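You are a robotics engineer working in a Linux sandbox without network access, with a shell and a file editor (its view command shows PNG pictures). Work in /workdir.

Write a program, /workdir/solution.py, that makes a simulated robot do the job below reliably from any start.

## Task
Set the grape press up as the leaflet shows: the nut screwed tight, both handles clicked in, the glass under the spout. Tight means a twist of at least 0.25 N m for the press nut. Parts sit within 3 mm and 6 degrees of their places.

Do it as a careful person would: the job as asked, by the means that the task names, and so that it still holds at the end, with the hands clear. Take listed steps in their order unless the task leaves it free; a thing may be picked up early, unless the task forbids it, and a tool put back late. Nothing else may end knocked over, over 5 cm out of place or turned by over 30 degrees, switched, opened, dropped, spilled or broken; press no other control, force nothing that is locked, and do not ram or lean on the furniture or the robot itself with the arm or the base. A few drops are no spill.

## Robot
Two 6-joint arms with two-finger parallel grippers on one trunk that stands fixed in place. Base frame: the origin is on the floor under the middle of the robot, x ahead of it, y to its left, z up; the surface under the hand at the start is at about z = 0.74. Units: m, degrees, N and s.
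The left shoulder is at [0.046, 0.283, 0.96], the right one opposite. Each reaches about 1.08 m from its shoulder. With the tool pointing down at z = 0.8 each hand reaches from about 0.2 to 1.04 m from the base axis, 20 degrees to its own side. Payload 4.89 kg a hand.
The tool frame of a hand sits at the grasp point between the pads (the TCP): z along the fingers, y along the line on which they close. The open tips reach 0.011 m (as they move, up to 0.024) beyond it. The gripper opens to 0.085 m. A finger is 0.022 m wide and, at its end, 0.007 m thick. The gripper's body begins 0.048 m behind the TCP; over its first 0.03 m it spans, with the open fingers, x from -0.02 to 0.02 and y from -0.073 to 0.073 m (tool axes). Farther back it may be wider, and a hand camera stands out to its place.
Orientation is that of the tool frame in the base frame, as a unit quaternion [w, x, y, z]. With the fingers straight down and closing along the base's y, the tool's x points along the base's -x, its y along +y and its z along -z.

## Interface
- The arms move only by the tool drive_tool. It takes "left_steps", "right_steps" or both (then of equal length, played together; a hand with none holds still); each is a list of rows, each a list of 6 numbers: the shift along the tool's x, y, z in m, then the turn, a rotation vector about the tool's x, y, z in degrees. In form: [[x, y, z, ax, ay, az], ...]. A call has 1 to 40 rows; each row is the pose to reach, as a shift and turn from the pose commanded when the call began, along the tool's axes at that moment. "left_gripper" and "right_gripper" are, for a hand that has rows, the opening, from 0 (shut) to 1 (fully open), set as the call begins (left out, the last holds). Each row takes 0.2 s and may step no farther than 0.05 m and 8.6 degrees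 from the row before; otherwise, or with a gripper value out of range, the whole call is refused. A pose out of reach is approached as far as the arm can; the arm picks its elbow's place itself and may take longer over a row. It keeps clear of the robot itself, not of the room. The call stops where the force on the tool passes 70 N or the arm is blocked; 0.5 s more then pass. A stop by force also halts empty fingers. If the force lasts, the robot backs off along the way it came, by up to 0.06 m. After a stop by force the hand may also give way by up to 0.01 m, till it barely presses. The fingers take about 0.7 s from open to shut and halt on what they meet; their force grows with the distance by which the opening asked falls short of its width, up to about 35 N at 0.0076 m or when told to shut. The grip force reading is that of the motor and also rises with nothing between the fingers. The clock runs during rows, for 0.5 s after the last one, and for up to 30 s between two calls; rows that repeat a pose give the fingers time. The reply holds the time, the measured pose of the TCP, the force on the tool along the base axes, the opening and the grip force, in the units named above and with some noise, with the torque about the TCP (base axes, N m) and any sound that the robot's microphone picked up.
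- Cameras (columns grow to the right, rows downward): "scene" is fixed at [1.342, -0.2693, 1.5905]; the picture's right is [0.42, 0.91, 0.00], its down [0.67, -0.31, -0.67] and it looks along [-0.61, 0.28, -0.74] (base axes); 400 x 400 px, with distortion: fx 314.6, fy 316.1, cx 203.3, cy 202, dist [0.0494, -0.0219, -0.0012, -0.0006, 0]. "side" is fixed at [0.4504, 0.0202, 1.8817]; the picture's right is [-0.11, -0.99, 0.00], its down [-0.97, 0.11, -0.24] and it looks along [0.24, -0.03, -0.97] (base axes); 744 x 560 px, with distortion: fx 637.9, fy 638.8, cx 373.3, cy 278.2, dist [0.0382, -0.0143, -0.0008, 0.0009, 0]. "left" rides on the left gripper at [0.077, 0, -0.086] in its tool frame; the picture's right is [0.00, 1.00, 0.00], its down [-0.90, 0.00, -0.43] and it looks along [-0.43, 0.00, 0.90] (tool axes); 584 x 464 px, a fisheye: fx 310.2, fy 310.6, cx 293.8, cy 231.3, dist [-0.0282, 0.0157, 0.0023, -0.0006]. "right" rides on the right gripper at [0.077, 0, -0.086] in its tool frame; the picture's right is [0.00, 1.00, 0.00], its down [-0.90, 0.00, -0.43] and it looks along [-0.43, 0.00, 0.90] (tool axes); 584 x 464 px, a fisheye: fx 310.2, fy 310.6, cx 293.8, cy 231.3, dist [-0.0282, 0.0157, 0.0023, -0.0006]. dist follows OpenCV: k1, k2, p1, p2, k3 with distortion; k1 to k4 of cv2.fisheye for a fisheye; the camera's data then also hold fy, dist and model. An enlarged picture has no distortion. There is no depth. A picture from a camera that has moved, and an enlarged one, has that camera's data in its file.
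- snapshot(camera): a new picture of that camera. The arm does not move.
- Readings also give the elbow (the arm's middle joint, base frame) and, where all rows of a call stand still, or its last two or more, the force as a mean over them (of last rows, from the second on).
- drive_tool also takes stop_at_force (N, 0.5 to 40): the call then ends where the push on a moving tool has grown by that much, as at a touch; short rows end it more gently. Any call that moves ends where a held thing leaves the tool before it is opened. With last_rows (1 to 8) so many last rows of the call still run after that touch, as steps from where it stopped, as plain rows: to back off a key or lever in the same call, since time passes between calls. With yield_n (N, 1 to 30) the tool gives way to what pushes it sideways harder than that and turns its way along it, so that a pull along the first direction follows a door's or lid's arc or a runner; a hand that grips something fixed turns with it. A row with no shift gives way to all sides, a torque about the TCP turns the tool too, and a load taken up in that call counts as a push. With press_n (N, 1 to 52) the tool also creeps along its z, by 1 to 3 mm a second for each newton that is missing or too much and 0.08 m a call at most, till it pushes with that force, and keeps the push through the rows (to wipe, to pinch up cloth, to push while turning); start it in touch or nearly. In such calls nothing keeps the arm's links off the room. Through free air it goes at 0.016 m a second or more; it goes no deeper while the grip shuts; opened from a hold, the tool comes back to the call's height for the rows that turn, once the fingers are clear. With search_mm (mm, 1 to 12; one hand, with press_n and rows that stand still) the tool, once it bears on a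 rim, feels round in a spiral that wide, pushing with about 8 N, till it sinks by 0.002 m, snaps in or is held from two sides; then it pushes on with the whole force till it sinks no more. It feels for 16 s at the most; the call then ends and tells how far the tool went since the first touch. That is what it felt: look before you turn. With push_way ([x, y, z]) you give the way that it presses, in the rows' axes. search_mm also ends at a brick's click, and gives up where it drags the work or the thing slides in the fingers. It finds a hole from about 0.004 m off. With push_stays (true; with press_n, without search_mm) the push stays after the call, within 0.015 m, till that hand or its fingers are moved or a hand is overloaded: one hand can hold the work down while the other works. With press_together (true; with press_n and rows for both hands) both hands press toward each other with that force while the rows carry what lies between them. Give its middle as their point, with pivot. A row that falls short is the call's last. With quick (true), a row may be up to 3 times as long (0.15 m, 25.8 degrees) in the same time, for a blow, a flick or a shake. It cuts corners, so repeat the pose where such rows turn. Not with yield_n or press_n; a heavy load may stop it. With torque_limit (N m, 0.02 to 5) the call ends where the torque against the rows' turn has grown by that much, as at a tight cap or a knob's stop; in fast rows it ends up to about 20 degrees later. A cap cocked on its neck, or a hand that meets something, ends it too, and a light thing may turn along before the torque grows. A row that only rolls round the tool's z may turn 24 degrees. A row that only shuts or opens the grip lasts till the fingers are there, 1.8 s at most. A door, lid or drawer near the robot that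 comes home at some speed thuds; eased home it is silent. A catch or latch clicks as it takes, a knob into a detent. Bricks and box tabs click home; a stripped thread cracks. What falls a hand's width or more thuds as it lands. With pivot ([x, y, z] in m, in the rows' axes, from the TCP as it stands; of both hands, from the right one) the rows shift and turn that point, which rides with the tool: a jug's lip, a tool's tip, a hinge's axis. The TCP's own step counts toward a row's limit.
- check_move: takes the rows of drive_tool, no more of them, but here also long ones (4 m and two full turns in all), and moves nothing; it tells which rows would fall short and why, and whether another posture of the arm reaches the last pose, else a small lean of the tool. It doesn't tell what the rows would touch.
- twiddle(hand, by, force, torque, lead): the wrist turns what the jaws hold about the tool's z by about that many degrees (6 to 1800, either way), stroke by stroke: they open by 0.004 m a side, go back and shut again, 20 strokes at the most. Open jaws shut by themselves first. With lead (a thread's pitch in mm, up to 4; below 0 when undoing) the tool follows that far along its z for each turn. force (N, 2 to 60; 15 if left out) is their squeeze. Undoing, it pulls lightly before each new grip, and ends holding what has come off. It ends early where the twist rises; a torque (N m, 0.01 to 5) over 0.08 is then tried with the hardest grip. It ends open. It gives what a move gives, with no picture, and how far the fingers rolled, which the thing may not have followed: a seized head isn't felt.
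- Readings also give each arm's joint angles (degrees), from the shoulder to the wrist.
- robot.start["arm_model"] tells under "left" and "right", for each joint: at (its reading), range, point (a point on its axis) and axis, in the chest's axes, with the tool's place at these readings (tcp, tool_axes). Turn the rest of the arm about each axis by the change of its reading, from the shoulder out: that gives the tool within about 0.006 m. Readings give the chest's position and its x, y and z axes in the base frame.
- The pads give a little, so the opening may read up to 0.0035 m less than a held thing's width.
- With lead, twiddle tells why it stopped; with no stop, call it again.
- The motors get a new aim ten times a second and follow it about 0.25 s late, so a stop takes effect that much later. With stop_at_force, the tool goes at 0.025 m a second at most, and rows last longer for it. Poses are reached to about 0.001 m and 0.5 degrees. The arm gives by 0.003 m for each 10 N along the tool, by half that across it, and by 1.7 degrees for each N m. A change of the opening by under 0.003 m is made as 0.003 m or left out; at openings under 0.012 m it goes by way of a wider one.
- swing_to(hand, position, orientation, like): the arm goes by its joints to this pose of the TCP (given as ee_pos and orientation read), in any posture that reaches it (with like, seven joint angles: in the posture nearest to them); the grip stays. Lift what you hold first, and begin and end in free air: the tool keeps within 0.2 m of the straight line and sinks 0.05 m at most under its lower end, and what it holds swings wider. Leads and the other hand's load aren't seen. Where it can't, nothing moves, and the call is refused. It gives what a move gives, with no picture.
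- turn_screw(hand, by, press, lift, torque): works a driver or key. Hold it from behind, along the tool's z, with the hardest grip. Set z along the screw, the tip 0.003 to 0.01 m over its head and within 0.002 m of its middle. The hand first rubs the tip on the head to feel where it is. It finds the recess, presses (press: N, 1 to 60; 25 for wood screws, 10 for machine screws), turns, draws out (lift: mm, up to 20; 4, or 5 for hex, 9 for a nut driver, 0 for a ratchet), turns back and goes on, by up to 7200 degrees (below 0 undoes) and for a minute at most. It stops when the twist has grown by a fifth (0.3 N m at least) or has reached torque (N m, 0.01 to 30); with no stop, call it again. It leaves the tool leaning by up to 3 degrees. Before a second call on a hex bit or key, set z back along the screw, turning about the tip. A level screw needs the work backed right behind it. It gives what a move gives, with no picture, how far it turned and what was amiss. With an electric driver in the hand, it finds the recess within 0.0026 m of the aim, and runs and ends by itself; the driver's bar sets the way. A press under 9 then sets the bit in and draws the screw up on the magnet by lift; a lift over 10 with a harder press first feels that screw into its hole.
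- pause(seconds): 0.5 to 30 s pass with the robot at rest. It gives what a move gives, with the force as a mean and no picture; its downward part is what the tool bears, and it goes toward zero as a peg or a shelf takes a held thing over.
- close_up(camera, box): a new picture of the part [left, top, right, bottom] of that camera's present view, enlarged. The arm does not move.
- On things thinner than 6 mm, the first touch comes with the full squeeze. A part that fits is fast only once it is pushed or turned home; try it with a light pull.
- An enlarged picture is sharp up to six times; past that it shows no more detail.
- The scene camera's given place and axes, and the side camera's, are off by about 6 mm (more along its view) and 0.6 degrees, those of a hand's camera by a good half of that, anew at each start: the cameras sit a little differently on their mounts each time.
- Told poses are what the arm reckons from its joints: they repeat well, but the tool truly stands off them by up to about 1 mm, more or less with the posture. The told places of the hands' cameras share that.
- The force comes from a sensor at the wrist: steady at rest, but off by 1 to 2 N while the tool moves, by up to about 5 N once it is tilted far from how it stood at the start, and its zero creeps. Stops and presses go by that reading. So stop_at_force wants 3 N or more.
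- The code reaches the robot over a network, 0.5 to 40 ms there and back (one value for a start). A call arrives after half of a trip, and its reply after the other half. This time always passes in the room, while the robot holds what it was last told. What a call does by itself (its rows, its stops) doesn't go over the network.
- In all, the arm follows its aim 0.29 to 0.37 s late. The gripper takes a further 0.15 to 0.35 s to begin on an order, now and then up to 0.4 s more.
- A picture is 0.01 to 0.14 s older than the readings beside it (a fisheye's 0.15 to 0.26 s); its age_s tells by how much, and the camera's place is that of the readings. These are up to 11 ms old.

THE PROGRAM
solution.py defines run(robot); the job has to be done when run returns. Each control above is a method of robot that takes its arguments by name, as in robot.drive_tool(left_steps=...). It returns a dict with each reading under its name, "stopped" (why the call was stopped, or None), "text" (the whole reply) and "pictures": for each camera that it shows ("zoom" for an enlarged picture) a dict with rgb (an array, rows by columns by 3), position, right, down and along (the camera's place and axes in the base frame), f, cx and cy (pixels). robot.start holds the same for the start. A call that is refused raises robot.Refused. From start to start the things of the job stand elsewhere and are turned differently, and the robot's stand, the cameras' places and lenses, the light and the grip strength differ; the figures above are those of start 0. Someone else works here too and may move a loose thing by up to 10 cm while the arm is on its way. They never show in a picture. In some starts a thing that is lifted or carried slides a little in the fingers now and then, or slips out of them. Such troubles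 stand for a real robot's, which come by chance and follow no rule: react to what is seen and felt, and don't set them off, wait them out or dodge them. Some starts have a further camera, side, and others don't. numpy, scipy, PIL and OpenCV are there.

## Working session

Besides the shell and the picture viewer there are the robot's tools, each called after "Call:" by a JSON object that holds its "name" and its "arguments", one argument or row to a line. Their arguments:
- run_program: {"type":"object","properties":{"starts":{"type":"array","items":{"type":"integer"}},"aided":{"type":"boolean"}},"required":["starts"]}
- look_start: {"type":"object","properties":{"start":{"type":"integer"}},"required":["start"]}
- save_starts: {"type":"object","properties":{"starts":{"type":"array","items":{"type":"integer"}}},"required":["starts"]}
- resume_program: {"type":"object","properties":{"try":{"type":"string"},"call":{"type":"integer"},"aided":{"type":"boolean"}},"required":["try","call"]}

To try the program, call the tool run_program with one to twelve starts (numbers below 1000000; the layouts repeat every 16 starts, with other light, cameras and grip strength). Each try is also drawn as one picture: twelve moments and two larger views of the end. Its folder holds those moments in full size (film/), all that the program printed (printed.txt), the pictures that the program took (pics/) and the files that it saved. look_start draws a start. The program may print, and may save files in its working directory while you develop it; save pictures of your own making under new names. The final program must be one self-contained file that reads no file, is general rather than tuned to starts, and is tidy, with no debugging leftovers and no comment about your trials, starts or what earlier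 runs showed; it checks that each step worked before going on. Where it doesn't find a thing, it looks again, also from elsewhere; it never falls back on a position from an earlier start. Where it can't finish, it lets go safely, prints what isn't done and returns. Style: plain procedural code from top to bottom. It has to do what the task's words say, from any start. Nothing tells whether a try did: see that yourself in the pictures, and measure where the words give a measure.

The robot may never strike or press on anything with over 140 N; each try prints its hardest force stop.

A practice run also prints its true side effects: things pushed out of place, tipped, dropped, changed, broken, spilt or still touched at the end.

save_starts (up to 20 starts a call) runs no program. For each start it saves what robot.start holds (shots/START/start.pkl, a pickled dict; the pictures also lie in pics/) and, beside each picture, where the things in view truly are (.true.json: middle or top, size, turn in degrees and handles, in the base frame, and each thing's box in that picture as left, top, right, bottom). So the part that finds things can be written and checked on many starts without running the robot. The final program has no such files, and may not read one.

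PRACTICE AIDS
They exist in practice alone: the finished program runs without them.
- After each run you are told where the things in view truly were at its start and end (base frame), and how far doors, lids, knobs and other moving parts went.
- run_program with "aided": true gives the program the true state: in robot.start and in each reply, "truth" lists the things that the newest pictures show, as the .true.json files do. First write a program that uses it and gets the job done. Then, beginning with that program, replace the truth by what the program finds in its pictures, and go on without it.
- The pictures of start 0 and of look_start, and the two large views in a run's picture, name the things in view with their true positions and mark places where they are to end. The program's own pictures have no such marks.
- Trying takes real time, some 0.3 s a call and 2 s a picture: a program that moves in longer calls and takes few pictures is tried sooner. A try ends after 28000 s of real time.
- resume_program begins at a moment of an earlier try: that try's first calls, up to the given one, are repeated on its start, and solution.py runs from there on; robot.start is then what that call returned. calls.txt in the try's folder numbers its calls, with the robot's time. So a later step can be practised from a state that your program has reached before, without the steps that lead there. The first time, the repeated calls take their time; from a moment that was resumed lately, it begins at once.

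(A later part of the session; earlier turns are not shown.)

View /workdir/v/a.png

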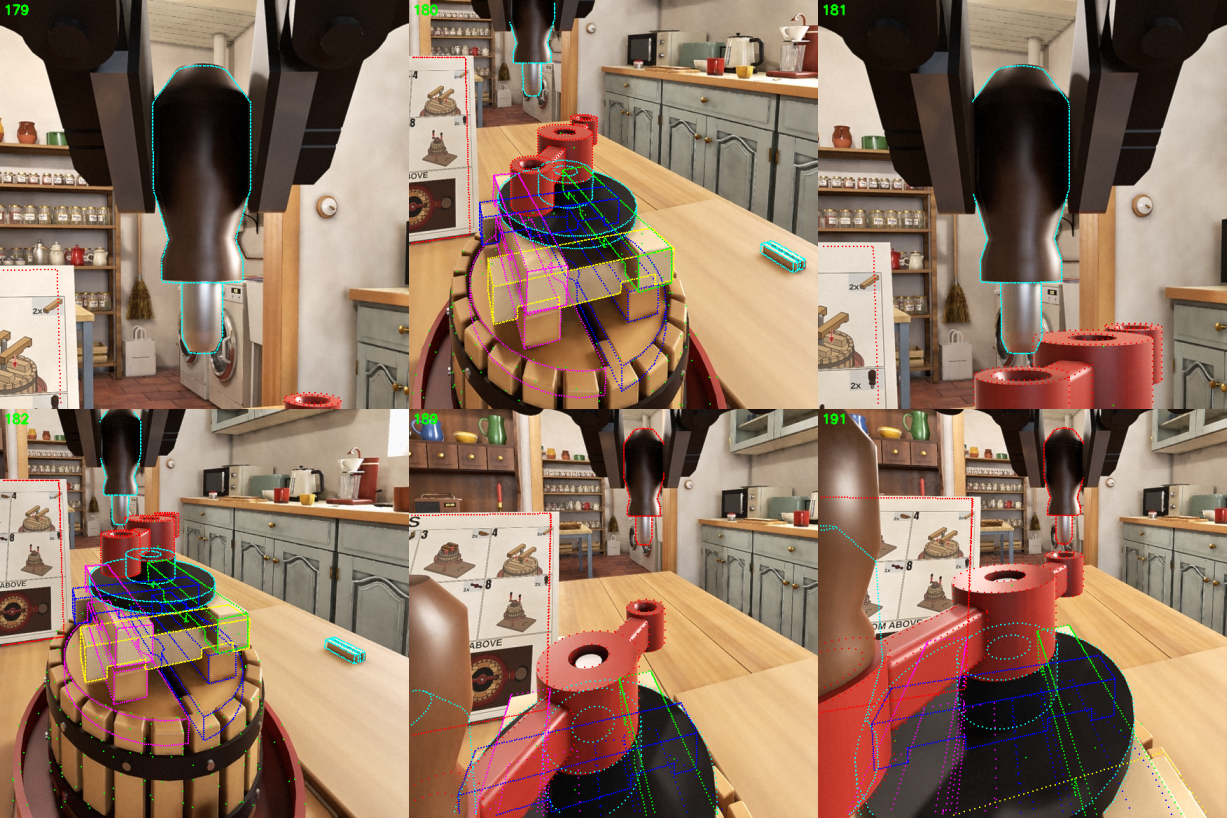

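```bash
cd /workdir && ls -la . src runs | head -100 && wc -l src/*
```

```text
.:
total 348
drwxr-xr-x  9 agent agent  4096 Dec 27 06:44 .
drwxr-xr-x 22 root  root   4096 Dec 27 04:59 ..
-rw-r--r--  1 agent agent  2002 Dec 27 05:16 ba.py
-rw-r--r--  1 agent agent   576 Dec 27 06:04 build.py
-rw-r--r--  1 agent agent   840 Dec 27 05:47 c1.py
-rw-r--r--  1 agent agent  1111 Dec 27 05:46 c2.pkl
-rw-r--r--  1 agent agent  1678 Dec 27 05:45 c2.py
-rw-r--r--  1 agent agent  1728 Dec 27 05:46 c3.py
-rw-r--r--  1 agent agent 10470 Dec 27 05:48 cal.pkl
-rw-r--r--  1 agent agent   457 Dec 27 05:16 cal0.pkl
-rw-r--r--  1 agent agent  2560 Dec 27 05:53 d1.py
-rw-r--r--  1 agent agent   864 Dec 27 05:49 d2.py
-rw-r--r--  1 agent agent   372 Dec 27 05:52 d3.py
-rw-r--r--  1 agent agent  1220 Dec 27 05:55 d4.py
-rw-r--r--  1 agent agent   740 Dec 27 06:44 d5.py
-rw-r--r--  1 agent agent  1026 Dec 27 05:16 dev.py
-rw-r--r--  1 agent agent  3035 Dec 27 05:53 found0.pkl
-rw-r--r--  1 agent agent  3035 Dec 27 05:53 found1.pkl
-rw-r--r--  1 agent agent  3035 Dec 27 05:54 found10.pkl
-rw-r--r--  1 agent agent  2871 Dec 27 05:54 found11.pkl
-rw-r--r--  1 agent agent  3035 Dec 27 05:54 found12.pkl
-rw-r--r--  1 agent agent  3035 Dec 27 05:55 found13.pkl
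-rw-r--r--  1 agent agent  3035 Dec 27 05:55 found14.pkl
-rw-r--r--  1 agent agent  3035 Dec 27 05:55 found15.pkl
-rw-r--r--  1 agent agent  3035 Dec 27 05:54 found2.pkl
-rw-r--r--  1 agent agent  3035 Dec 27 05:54 found3.pkl
-rw-r--r--  1 agent agent  3035 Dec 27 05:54 found4.pkl
-rw-r--r--  1 agent agent  3035 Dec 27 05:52 found5.pkl
-rw-r--r--  1 agent agent  2871 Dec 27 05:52 found6.pkl
-rw-r--r--  1 agent agent  2871 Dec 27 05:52 found7.pkl
-rw-r--r--  1 agent agent  3035 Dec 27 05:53 found8.pkl
-rw-r--r--  1 agent agent  3035 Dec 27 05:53 found9.pkl
-rw-r--r--  1 agent agent   533 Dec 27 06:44 held.py
-rw-r--r--  1 agent agent   636 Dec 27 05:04 lst.py
-rw-r--r--  1 agent agent  1496 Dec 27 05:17 m1.pkl
-rw-r--r--  1 agent agent  1562 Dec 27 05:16 m1.py
-rw-r--r--  1 agent agent   762 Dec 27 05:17 m2.py
-rw-r--r--  1 agent agent  2632 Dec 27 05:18 m3.py
-rw-r--r--  1 agent agent  3469 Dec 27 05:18 m4.pkl
-rw-r--r--  1 agent agent  3507 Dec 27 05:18 m4.py
-rw-r--r--  1 agent agent   890 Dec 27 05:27 m5.py
-rw-r--r--  1 agent agent  2216 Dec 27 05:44 meas.py
-rw-r--r--  1 agent agent   618 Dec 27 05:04 mont.py
-rw-r--r--  1 agent agent  3218 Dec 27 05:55 o1.txt
-rw-r--r--  1 agent agent  2704 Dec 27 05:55 o2.txt
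-rw-r--r--  1 agent agent   319 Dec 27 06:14 off.py
-rw-r--r--  1 agent agent  2667 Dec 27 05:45 pfit.py
drwxr-xr-x  2 agent agent  4096 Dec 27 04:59 pics
-rw-r--r--  1 agent agent  1159 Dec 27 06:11 pv.py
-rw-r--r--  1 agent agent   767 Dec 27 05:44 rec.py
drwxr-xr-x 38 agent agent  4096 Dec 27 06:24 runs
drwxr-xr-x 18 agent agent  4096 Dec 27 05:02 shots
-rw-r--r--  1 agent agent 69914 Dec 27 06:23 solution.py
drwxr-xr-x  2 agent agent  4096 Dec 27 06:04 src
drwxr-xr-x  2 agent agent  4096 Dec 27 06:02 src_ctx2
drwxr-xr-x  3 agent agent  4096 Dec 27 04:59 start0
-rw-r--r--  1 agent agent   330 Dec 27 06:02 t1.py
-rw-r--r--  1 agent agent  1456 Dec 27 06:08 t2.py
-rw-r--r--  1 agent agent   773 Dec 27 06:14 t3.py
-rw-r--r--  1 agent agent  2036 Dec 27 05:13 tri.py
drwxr-xr-x  2 agent agent  4096 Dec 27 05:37 v
-rw-r--r--  1 agent agent  2484 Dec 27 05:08 x_base.py
-rw-r--r--  1 agent agent  4307 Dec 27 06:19 x_dev.py
-rw-r--r--  1 agent agent  2292 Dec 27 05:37 x_rec.py
-rw-r--r--  1 agent agent    85 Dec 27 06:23 x_s1.py
-rw-r--r--  1 agent agent   215 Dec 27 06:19 x_s2.py

runs:
total 152
drwxr-xr-x 38 agent agent 4096 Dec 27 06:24 .
drwxr-xr-x  9 agent agent 4096 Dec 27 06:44 ..
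drwxr-xr-x  4 agent agent 4096 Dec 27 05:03 002_start0
drwxr-xr-x  4 agent agent 4096 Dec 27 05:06 003_start0
drwxr-xr-x  4 agent agent 4096 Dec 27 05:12 004_start0
drwxr-xr-x  4 agent agent 4096 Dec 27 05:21 005_start0
drwxr-xr-x  4 agent agent 4096 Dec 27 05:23 006_start0
drwxr-xr-x  4 agent agent 4096 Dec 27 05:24 007_start0
drwxr-xr-x  4 agent agent 4096 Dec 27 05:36 008_start0
drwxr-xr-x  4 agent agent 4096 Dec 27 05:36 008_start6
drwxr-xr-x  4 agent agent 4096 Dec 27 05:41 009_start0
drwxr-xr-x  4 agent agent 4096 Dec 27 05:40 009_start1
drwxr-xr-x  4 agent agent 4096 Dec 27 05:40 009_start2
drwxr-xr-x  4 agent agent 4096 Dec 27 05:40 009_start3
drwxr-xr-x  4 agent agent 4096 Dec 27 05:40 009_start4
drwxr-xr-x  4 agent agent 4096 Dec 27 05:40 009_start5
drwxr-xr-x  4 agent agent 4096 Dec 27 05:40 009_start6
drwxr-xr-x  4 agent agent 4096 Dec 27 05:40 009_start7
drwxr-xr-x  4 agent agent 4096 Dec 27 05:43 010_start10
drwxr-xr-x  4 agent agent 4096 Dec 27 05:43 010_start11
drwxr-xr-x  4 agent agent 4096 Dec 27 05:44 010_start12
drwxr-xr-x  4 agent agent 4096 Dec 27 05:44 010_start13
drwxr-xr-x  4 agent agent 4096 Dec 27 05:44 010_start14
drwxr-xr-x  4 agent agent 4096 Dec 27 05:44 010_start15
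drwxr-xr-x  4 agent agent 4096 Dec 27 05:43 010_start8
drwxr-xr-x  4 agent agent 4096 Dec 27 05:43 010_start9
drwxr-xr-x  4 agent agent 4096 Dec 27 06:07 011_start0
drwxr-xr-x  4 agent agent 4096 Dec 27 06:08 011_start1
   90 src/10_head.py
  112 src/20_mesh.py
   62 src/30_parts.py
   51 src/35_kinds.py
  162 src/40_fit.py
  150 src/45_search.py
  220 src/50_arm.py
  197 src/60_find.py
  145 src/70_hold.py
  154 src/80_steps.py
 1343 total
```

```bash
cd /workdir && cat src/10_head.py src/20_mesh.py src/30_parts.py src/35_kinds.py
```

```text
"""Set up the grape press as its leaflet shows.

Every part is known as a small mesh. Its pose is found by matching the mesh's edges with enlarged
pictures of the hand cameras, which are first calibrated on the press itself. Lengths are in metres,
except in the part drawings, which are in millimetres. A pose is a 4 x 4 matrix.
"""
from functools import cache
from itertools import product

import cv2
import numpy as np
from scipy.spatial.transform import Rotation

MM = 0.001
X, Y, UP = np.eye(3)


class Record:
    """A bundle of named values."""

    def __init__(self, **values):
        vars(self).update(values)


def changed(record, **values):
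    return Record(**{**vars(record), **values})


# ---------------------------------------------------------------- poses

def turn(vector):
    """The rotation matrix of a rotation vector in degrees."""
    return Rotation.from_rotvec(np.array(vector, float), degrees=True).as_matrix()


def turn_vector(matrix):
    return Rotation.from_matrix(matrix).as_rotvec(degrees=True)


def frame(place=(0, 0, 0), axes=None):
    pose = np.eye(4)
    pose[:3, 3] = place
    if axes is not None:
        pose[:3, :3] = axes
    return pose


def shift(x=0.0, y=0.0, z=0.0):
    return frame((x, y, z))


def spin(x=0.0, y=0.0, z=0.0):
    return frame(axes=turn((x, y, z)))


def inverse(pose):
    return frame(-pose[:3, :3].T @ pose[:3, 3], pose[:3, :3].T)


def apply(pose, points):
    return np.asarray(points) @ pose[:3, :3].T + pose[:3, 3]


def unit(vector):
    return vector / np.maximum(np.linalg.norm(vector, axis=-1, keepdims=True), 1e-12)


def angle_between(a, b):
    return float(np.degrees(np.arccos(np.clip(unit(a) @ unit(b), -1, 1))))


def heading(vector):
    return float(np.degrees(np.arctan2(vector[1], vector[0])))


def swing(a, b):
    """The smallest rotation that takes direction a to direction b."""
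    return turn(unit(np.cross(a, b)) * angle_between(a, b))


def nudged(pose, step):
    """The pose shifted by step[:3] and turned about its own origin by step[3:] (radians)."""
    return frame(pose[:3, 3] + step[:3], turn(np.degrees(step[3:])) @ pose[:3, :3])


def difference(pose, start):
    """The step that nudges start into pose."""
    return np.r_[pose[:3, 3] - start[:3, 3], np.radians(turn_vector(pose[:3, :3] @ start[:3, :3].T))]


# ---------------------------------------------------------------- meshes

def make_bulk(corners, pose, bore=None):
    """The box round these corners; with a bore, the upright ring round them."""
    low, high = corners.min(0), corners.max(0)
    return Record(pose=pose @ frame((low + high) / 2), half=(high - low) / 2, bore=bore)


def prism(outline, low, high, pose=np.eye(4)):
    """A counter-clockwise outline drawn out along z."""
    n = len(outline)
    corners = np.array([(x, y, z) for z in (low, high) for x, y in outline]) * MM
    faces = [list(range(n))[::-1], list(range(n, 2 * n))]
    faces += [[i, (i + 1) % n, (i + 1) % n + n, i + n] for i in range(n)]
    return apply(pose, corners), faces, make_bulk(corners, pose)


def cuboid(x0, x1, y0, y1, z0, z1, pose=np.eye(4)):
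    (x0, x1), (y0, y1) = sorted((x0, x1)), sorted((y0, y1))
    return prism([(x0, y0), (x1, y0), (x1, y1), (x0, y1)], z0, z1, pose)


def strut(start, end, width, depth, pose=np.eye(4)):
    """A bar between two points (y, z), width wide along x."""
    along = np.r_[0, np.subtract(end, start)]
    axes = frame(np.r_[0, start] * MM, spin(x=np.degrees(np.arctan2(-along[1], along[2])))[:3, :3])
    return cuboid(-width / 2, width / 2, -depth / 2, depth / 2, 0, np.linalg.norm(along), pose @ axes)


def lathe(profile, x=0.0, y=0.0, sides=24):
    """A counter-clockwise loop of (radius, height) turned about an upright axis."""
    angles = np.arange(sides) * 2 * np.pi / sides
    corners = np.array([(x + r * np.cos(a), y + r * np.sin(a), z) for r, z in profile for a in angles]) * MM
    faces = []
    for i in range(len(profile)):
        j = (i + 1) % len(profile)
        if profile[i][0] or profile[j][0]:
            faces += [[i * sides + k, i * sides + (k + 1) % sides, j * sides + (k + 1) % sides, j * sides + k]
                      for k in range(sides)]
    return corners, faces, make_bulk(corners, np.eye(4), min(r for r, _ in profile) * MM)


def tube(inner, outer, low, high, x=0.0, y=0.0, sides=24):
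    return lathe([(inner, low), (outer, low), (outer, high), (inner, high)], x, y, sides)


def skin_points(ends, triangles, area):
    """Points a few millimetres apart along the edges and over the faces."""
    spacing = max(4 * MM, np.sqrt(area.sum() / 6000))
    lines = [np.linspace(a, b, int(np.linalg.norm(b - a) / spacing) + 2) for a, b in ends]
    chance = np.random.default_rng(0)
    which = chance.choice(len(area), int(area.sum() / spacing ** 2), p=area / area.sum())
    faces = (chance.dirichlet((1, 1, 1), len(which))[:, :, None] * triangles[which]).sum(1)
    points = np.concatenate(lines + [faces])
    return points[np.unique(np.round(points / spacing * 1.5), axis=0, return_index=True)[1]]


def mesh(*solids, clear=False):
    """The edges (with the normals of their two faces), triangles, skin and bulks of some solids."""
    ends, normals, triangles = [], [], []
    for corners, faces, _ in solids:
        beside = {}
        for face in faces:
            loop = corners[face]
            after = np.roll(loop, -1, 0)
            normal = unit(np.cross(loop, after).sum(0))
            for a, b in zip(face, face[1:] + face[:1]):
                beside.setdefault((min(a, b), max(a, b)), []).append(normal)
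            if len(face) == 4:
                triangles += [loop[[0, 1, 2]], loop[[0, 2, 3]]]
            else:
                triangles += [np.array([loop.mean(0), a, b]) for a, b in zip(loop, after)]
        for pair, both in beside.items():
            if len(both) == 2:
                ends.append(corners[list(pair)])
                normals.append(both)
    ends, normals, triangles = np.array(ends), np.array(normals), np.array(triangles)
    area = np.linalg.norm(np.cross(triangles[:, 1] - triangles[:, 0], triangles[:, 2] - triangles[:, 0]), axis=1) / 2
    crease = (normals[:, 0] * normals[:, 1]).sum(1) < 0.6
    corners = np.unique(ends.reshape(-1, 3), axis=0)
    middle = (corners.min(0) + corners.max(0)) / 2
    return Record(ends=ends, normals=normals, crease=crease, triangles=triangles[area > 1e-9], clear=clear,
                  corners=corners, middle=middle, radius=np.linalg.norm(corners - middle, axis=1).max(),
                  skin=np.concatenate([corners, skin_points(ends[crease], triangles, area)]),
                  bulks=[bulk for _, _, bulk in solids])


def depth_outside(bulk, points):
    """The distance from a bulk of points given in its frame; below zero inside it."""
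    beyond = np.abs(points) - bulk.half
    if bulk.bore is not None:
        radius = np.hypot(points[:, 0], points[:, 1])
        beyond[:, 0] = np.maximum(radius - bulk.half[0], bulk.bore - radius if bulk.bore else -1)
        beyond[:, 1] = -1
    outside = np.maximum(beyond, 0)
    return np.sqrt(np.einsum("ij,ij->i", outside, outside)) + np.minimum(np.maximum.reduce(beyond.T), 0)


def clearance(points, things, limit):
    """How near the points come to the things, told up to limit."""
    low, high = points.min(0) - limit, points.max(0) + limit
    for thing in things:
        centre = apply(thing.pose, thing.model.middle)
        if np.linalg.norm(centre - np.clip(centre, low, high)) > thing.model.radius:
            continue
        local = apply(inverse(thing.pose), points)
        local = local[((local > thing.model.corners.min(0) - limit) & (local < thing.model.corners.max(0) + limit)).all(1)]
        for bulk in thing.model.bulks if len(local) else ():
            limit = min(limit, depth_outside(bulk, apply(inverse(bulk.pose), local)).min())
    return limit


# ---------------------------------------------------------------- drawings

TABLE_HEIGHT = 0.74
BOARD_HEIGHT = 0.012
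ALONG_Y = frame(axes=[[1, 0, 0], [0, 0, -1], [0, 1, 0]])
ALONG_X = frame(axes=[[0, 0, 1], [1, 0, 0], [0, 1, 0]])
BOTH = (1, -1)

BASE = cuboid(-100, 170, -95, 95, 0, 14)
TRAY = lathe([(0, 75.5), (86.9, 75.5), (86.9, 92), (82.8, 92), (82.8, 78.3), (0, 78.3)], sides=48)
SPOUT = prism([(-17.8, 74.6), (17.8, 74.6), (17.8, 92), (15.1, 92), (15.1, 78.3), (-15.1, 78.3), (-15.1, 92),
               (-17.8, 92)], 86, 111.7, ALONG_X)
POSTS = [cuboid(x, x + 3.8, 10.7 * side, 17.8 * side, 78, 96) for x in (86.6, 94.6) for side in BOTH]
RIBS = [cuboid(48 * side, 58 * side, -2.9, 2.9, 120, 145.8) for side in BOTH]
SPINDLE = lathe([(0, 120), (5.95, 120), (5.95, 221), (4.3, 225.7), (0, 225.7)], sides=16)
GRAPES = tube(0, 59, 78, 120)
BASKET = tube(58, 66, 78, 146, sides=48)
STAVES = [cuboid(58.1, 65.7, -6.4, 6.4, 78, 145.8, spin(z=15 * k)) for k in range(24)]
HOOPS = [tube(65.9, 66.5, low, low + 11.5, sides=48) for low in (88.3, 124.4)]

TABLE = mesh(cuboid(-2000, 2000, -2000, 2000, -200, 0))
PRESS = mesh(BASE, TRAY, SPOUT, SPINDLE, GRAPES, BASKET, *RIBS, *POSTS, tube(0, 80, 14, 76))
FINE_PRESS = mesh(TRAY, SPOUT, SPINDLE, GRAPES, *RIBS, *POSTS, *STAVES, *HOOPS)
BOARD = mesh(cuboid(-145, 145, -130, 130, 0, 12))
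LEAFLET = mesh(prism([(0, 5), (5, 3), (155, 263), (150, 265)], -210, 210, ALONG_Y))
STAND = mesh(tube(4.7, 13, 0, 16))
HOLDER = mesh(*[cuboid(2.2 * side, 10.2 * side, -18, 18, 0, 12) for side in BOTH])

GRATE = mesh(cuboid(-1.3, 1.3, -14, 14, 0, 20), cuboid(-2, 2, -8.5, 8.5, 20, 38))
HALF_BOARD = mesh(prism([(56.3 * np.cos(a), 56.3 * np.sin(a)) for a in np.linspace(0.076, np.pi - 0.076, 17)]
                        + [(-9, 4.3), (-4.9, 8.2), (4.9, 8.2), (9, 4.3)], 0, 12),
                  cuboid(-39.5, 39.5, 18.2, 35.3, 12, 28))
BLOCK = mesh(prism([(-48, -9), (-37, -9), (-37, -3.2), (-16.5, -3.2), (-16.5, -9), (16.5, -9), (16.5, -3.2),
                    (37, -3.2), (37, -9), (48, -9), (48, 9), (-48, 9)], -9, 9, ALONG_Y))
PLATE = mesh(tube(7, 40, 0, 6, sides=32), tube(7, 16, 6, 20))
NUT = mesh(tube(6.4, 16, 0, 24), *[cuboid(15 * side, 40 * side, -4.7, 4.7, 7, 19) for side in BOTH],
           *[lathe([(4.5, 4), (9.5, 4), (9.5, 22), (6, 22), (4.5, 20)], 48 * side) for side in BOTH])
HANDLE = mesh(lathe([(0, -28), (2.8, -28), (4, -25.3), (4, -14), (8, -14), (8, -10), (6.6, -5.7), (9.5, 4), (9.5, 20),
                     (5, 26), (0, 26)]))
GLASS = mesh(lathe([(0, 0), (23, 0), (27, 52), (25, 52), (21, 5), (0, 5)], sides=32), clear=True)


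def tip_reach(opening):
    """How far the finger tips stand beyond the TCP at this opening."""
    return np.sqrt(0.0575 ** 2 - (opening / 2 - 0.0057) ** 2) - 0.033


@cache
def gripper(opening):
    """The hand with its camera in the tool's frame, for an opening in whole millimetres."""
    gap, tip = opening / 2, tip_reach(opening * MM) / MM
    fingers = []
    for side in (np.eye(4), spin(z=180)):
        fingers += [cuboid(-11, 11, gap, gap + 7.5, tip - 37.5, tip, side),
                    cuboid(-8, 8, gap + 7, gap + 13, tip - 40, tip - 6, side),
                    cuboid(-14, 14, gap + 2, gap + 32, tip - 52, tip - 38, side),
                    strut((gap + 25, tip - 46), (58, -78), 28, 20, side),
                    strut((gap + 7.5, tip - 42), (13, -80), 39, 12, side)]
    hand = mesh(*fingers, cuboid(-19.5, 19.5, -42, 42, -100, -48), tube(0, 38, -200, -98, sides=12),
                cuboid(-55, -30, -18, 18, -122, -82), cuboid(64, 101, -17, 17, -116, -78), cuboid(30, 80, -8, 8, -128, -100))
    hand.screens = mesh(*fingers).triangles
    return hand
# ---------------------------------------------------------------- kinds of things

def make_grips(point, closing, approach, width, bites, pitches, slides=(0,), cost=0):
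    """Ways to hold a part round a point (mm). The fingers' foremost corners go a bite beyond that point,
    are pitched about the closing direction, and may slide along the part."""
    grips = []
    along = np.cross(closing, approach)
    for bite, pitch, slide, side in product(bites, pitches, slides, BOTH):
        way, slope = turn(closing * pitch) @ approach, np.radians(max(abs(pitch), 0.01))
        chord = (min(bite / np.tan(slope), 22 / np.cos(slope) - bite * np.tan(slope)) - bite * np.tan(slope)) / 2
        tips = (point + (slide + np.sign(pitch) * (11 * np.cos(slope) - chord)) * along
                + (bite - 11 * np.sin(slope)) * approach)
        axes = np.array([np.cross(side * closing, way), side * closing, way]).T
        grips.append(Record(pose=frame(tips * MM - way * tip_reach(width * MM), axes), width=width * MM,
                            cost=cost + abs(pitch) / 25 + abs(slide) / 16 + (max(bites) - bite) / 8))
    return grips


def make_kind(name, model, count=1, rests=((0, 0, 0, 360),), leans=(), twins=(), least=0.5, ways=1, grips=()):
    """A sort of thing. A rest is a way of lying: turns about x and y, and the range of headings to try.
    Twins are turns after which it looks much the same; in so many ways about its z it is the same."""
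    return Record(name=name, model=model, count=count, leans=leans, twins=twins, least=least, grips=grips,
                  rests=[(turn((x, y, 0)), first, last) for x, y, first, last in rests],
                  alike=[spin(z=360 * k / ways) for k in range(ways)])


ANY_HEADING = ((0, 0, 0, 1),)
HALF_CIRCLE = ((0, 0, 0, 180),)
PRESS_KIND = make_kind("press", PRESS, least=0.4)
LEAFLET_KIND = make_kind("leaflet", LEAFLET, 1, ((0, 0, -30, 30),), least=0.3)
BOARD_KIND = make_kind("parts board", BOARD, 2, HALF_CIRCLE, least=0.3)
STAND_KIND = make_kind("stand", STAND, 2, ANY_HEADING)
HOLDER_KIND = make_kind("grate's holder", HOLDER, 1, HALF_CIRCLE)
GRATE_KIND = make_kind("grate", GRATE, 1, ((0, 90, 0, 360),), (10,), ways=2,
                       grips=make_grips((0, 0, 31), Y, -UP, 17, (7,), (0, 10, 20, 30)))
HALF_KIND = make_kind("half round board", HALF_BOARD, 2, leans=(10, 20),
                      grips=make_grips((0, 26.75, 22), Y, -UP, 17, (4, 7), (0, 15, -15, 25, -25, 35, -35),
                                       (0, 10, -10, 20, -20)))
BLOCK_KIND = make_kind("notched block", BLOCK, 4, HALF_CIRCLE, (10,), [spin(x=90 * k) for k in (1, 2, 3)], ways=2,
                       grips=make_grips((0, 0, 4), Y, -UP, 18, (4, 9), (0, 15, 25, 35, 45), (0, -10, -20, -30)))
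PLATE_KIND = make_kind("thrust plate", PLATE, 1, ANY_HEADING, (9, 17), ways=18,
                       grips=make_grips((0, 0, 14), Y, -UP, 32, (5,), (0, 15, 30)))
NUT_KIND = make_kind("nut", NUT, 1, HALF_CIRCLE, (12, 25), ways=2,
                     grips=make_grips((0, 0, 14), Y, -UP, 32, (8,), (0, 12, 24)))
HANDLE_KIND = make_kind("handle", HANDLE, 2, ((0, 90, 0, 360),), (18,), [spin(x=180)], ways=24,
                        grips=make_grips((0, 0, 12), Y, -X, 19, (6.5,), (-30, -45, -60), cost=-1)
                        + make_grips((0, 0, 12), Y, -UP, 19, (8,), (0, 20)))
GLASS_KIND = make_kind("glass", GLASS, 1, ANY_HEADING, (12, 25), least=0.45, ways=18,
                       grips=make_grips((0, 0, 44), Y, -UP, 53, (14,), (0, 15, 30, 45)))
PART_KINDS = (HALF_KIND, PLATE_KIND, NUT_KIND, BLOCK_KIND, HANDLE_KIND, GLASS_KIND, GRATE_KIND)
SEARCH_ORDER = (HALF_KIND, PLATE_KIND, NUT_KIND, STAND_KIND, BLOCK_KIND, HOLDER_KIND, HANDLE_KIND, GLASS_KIND, GRATE_KIND)
```

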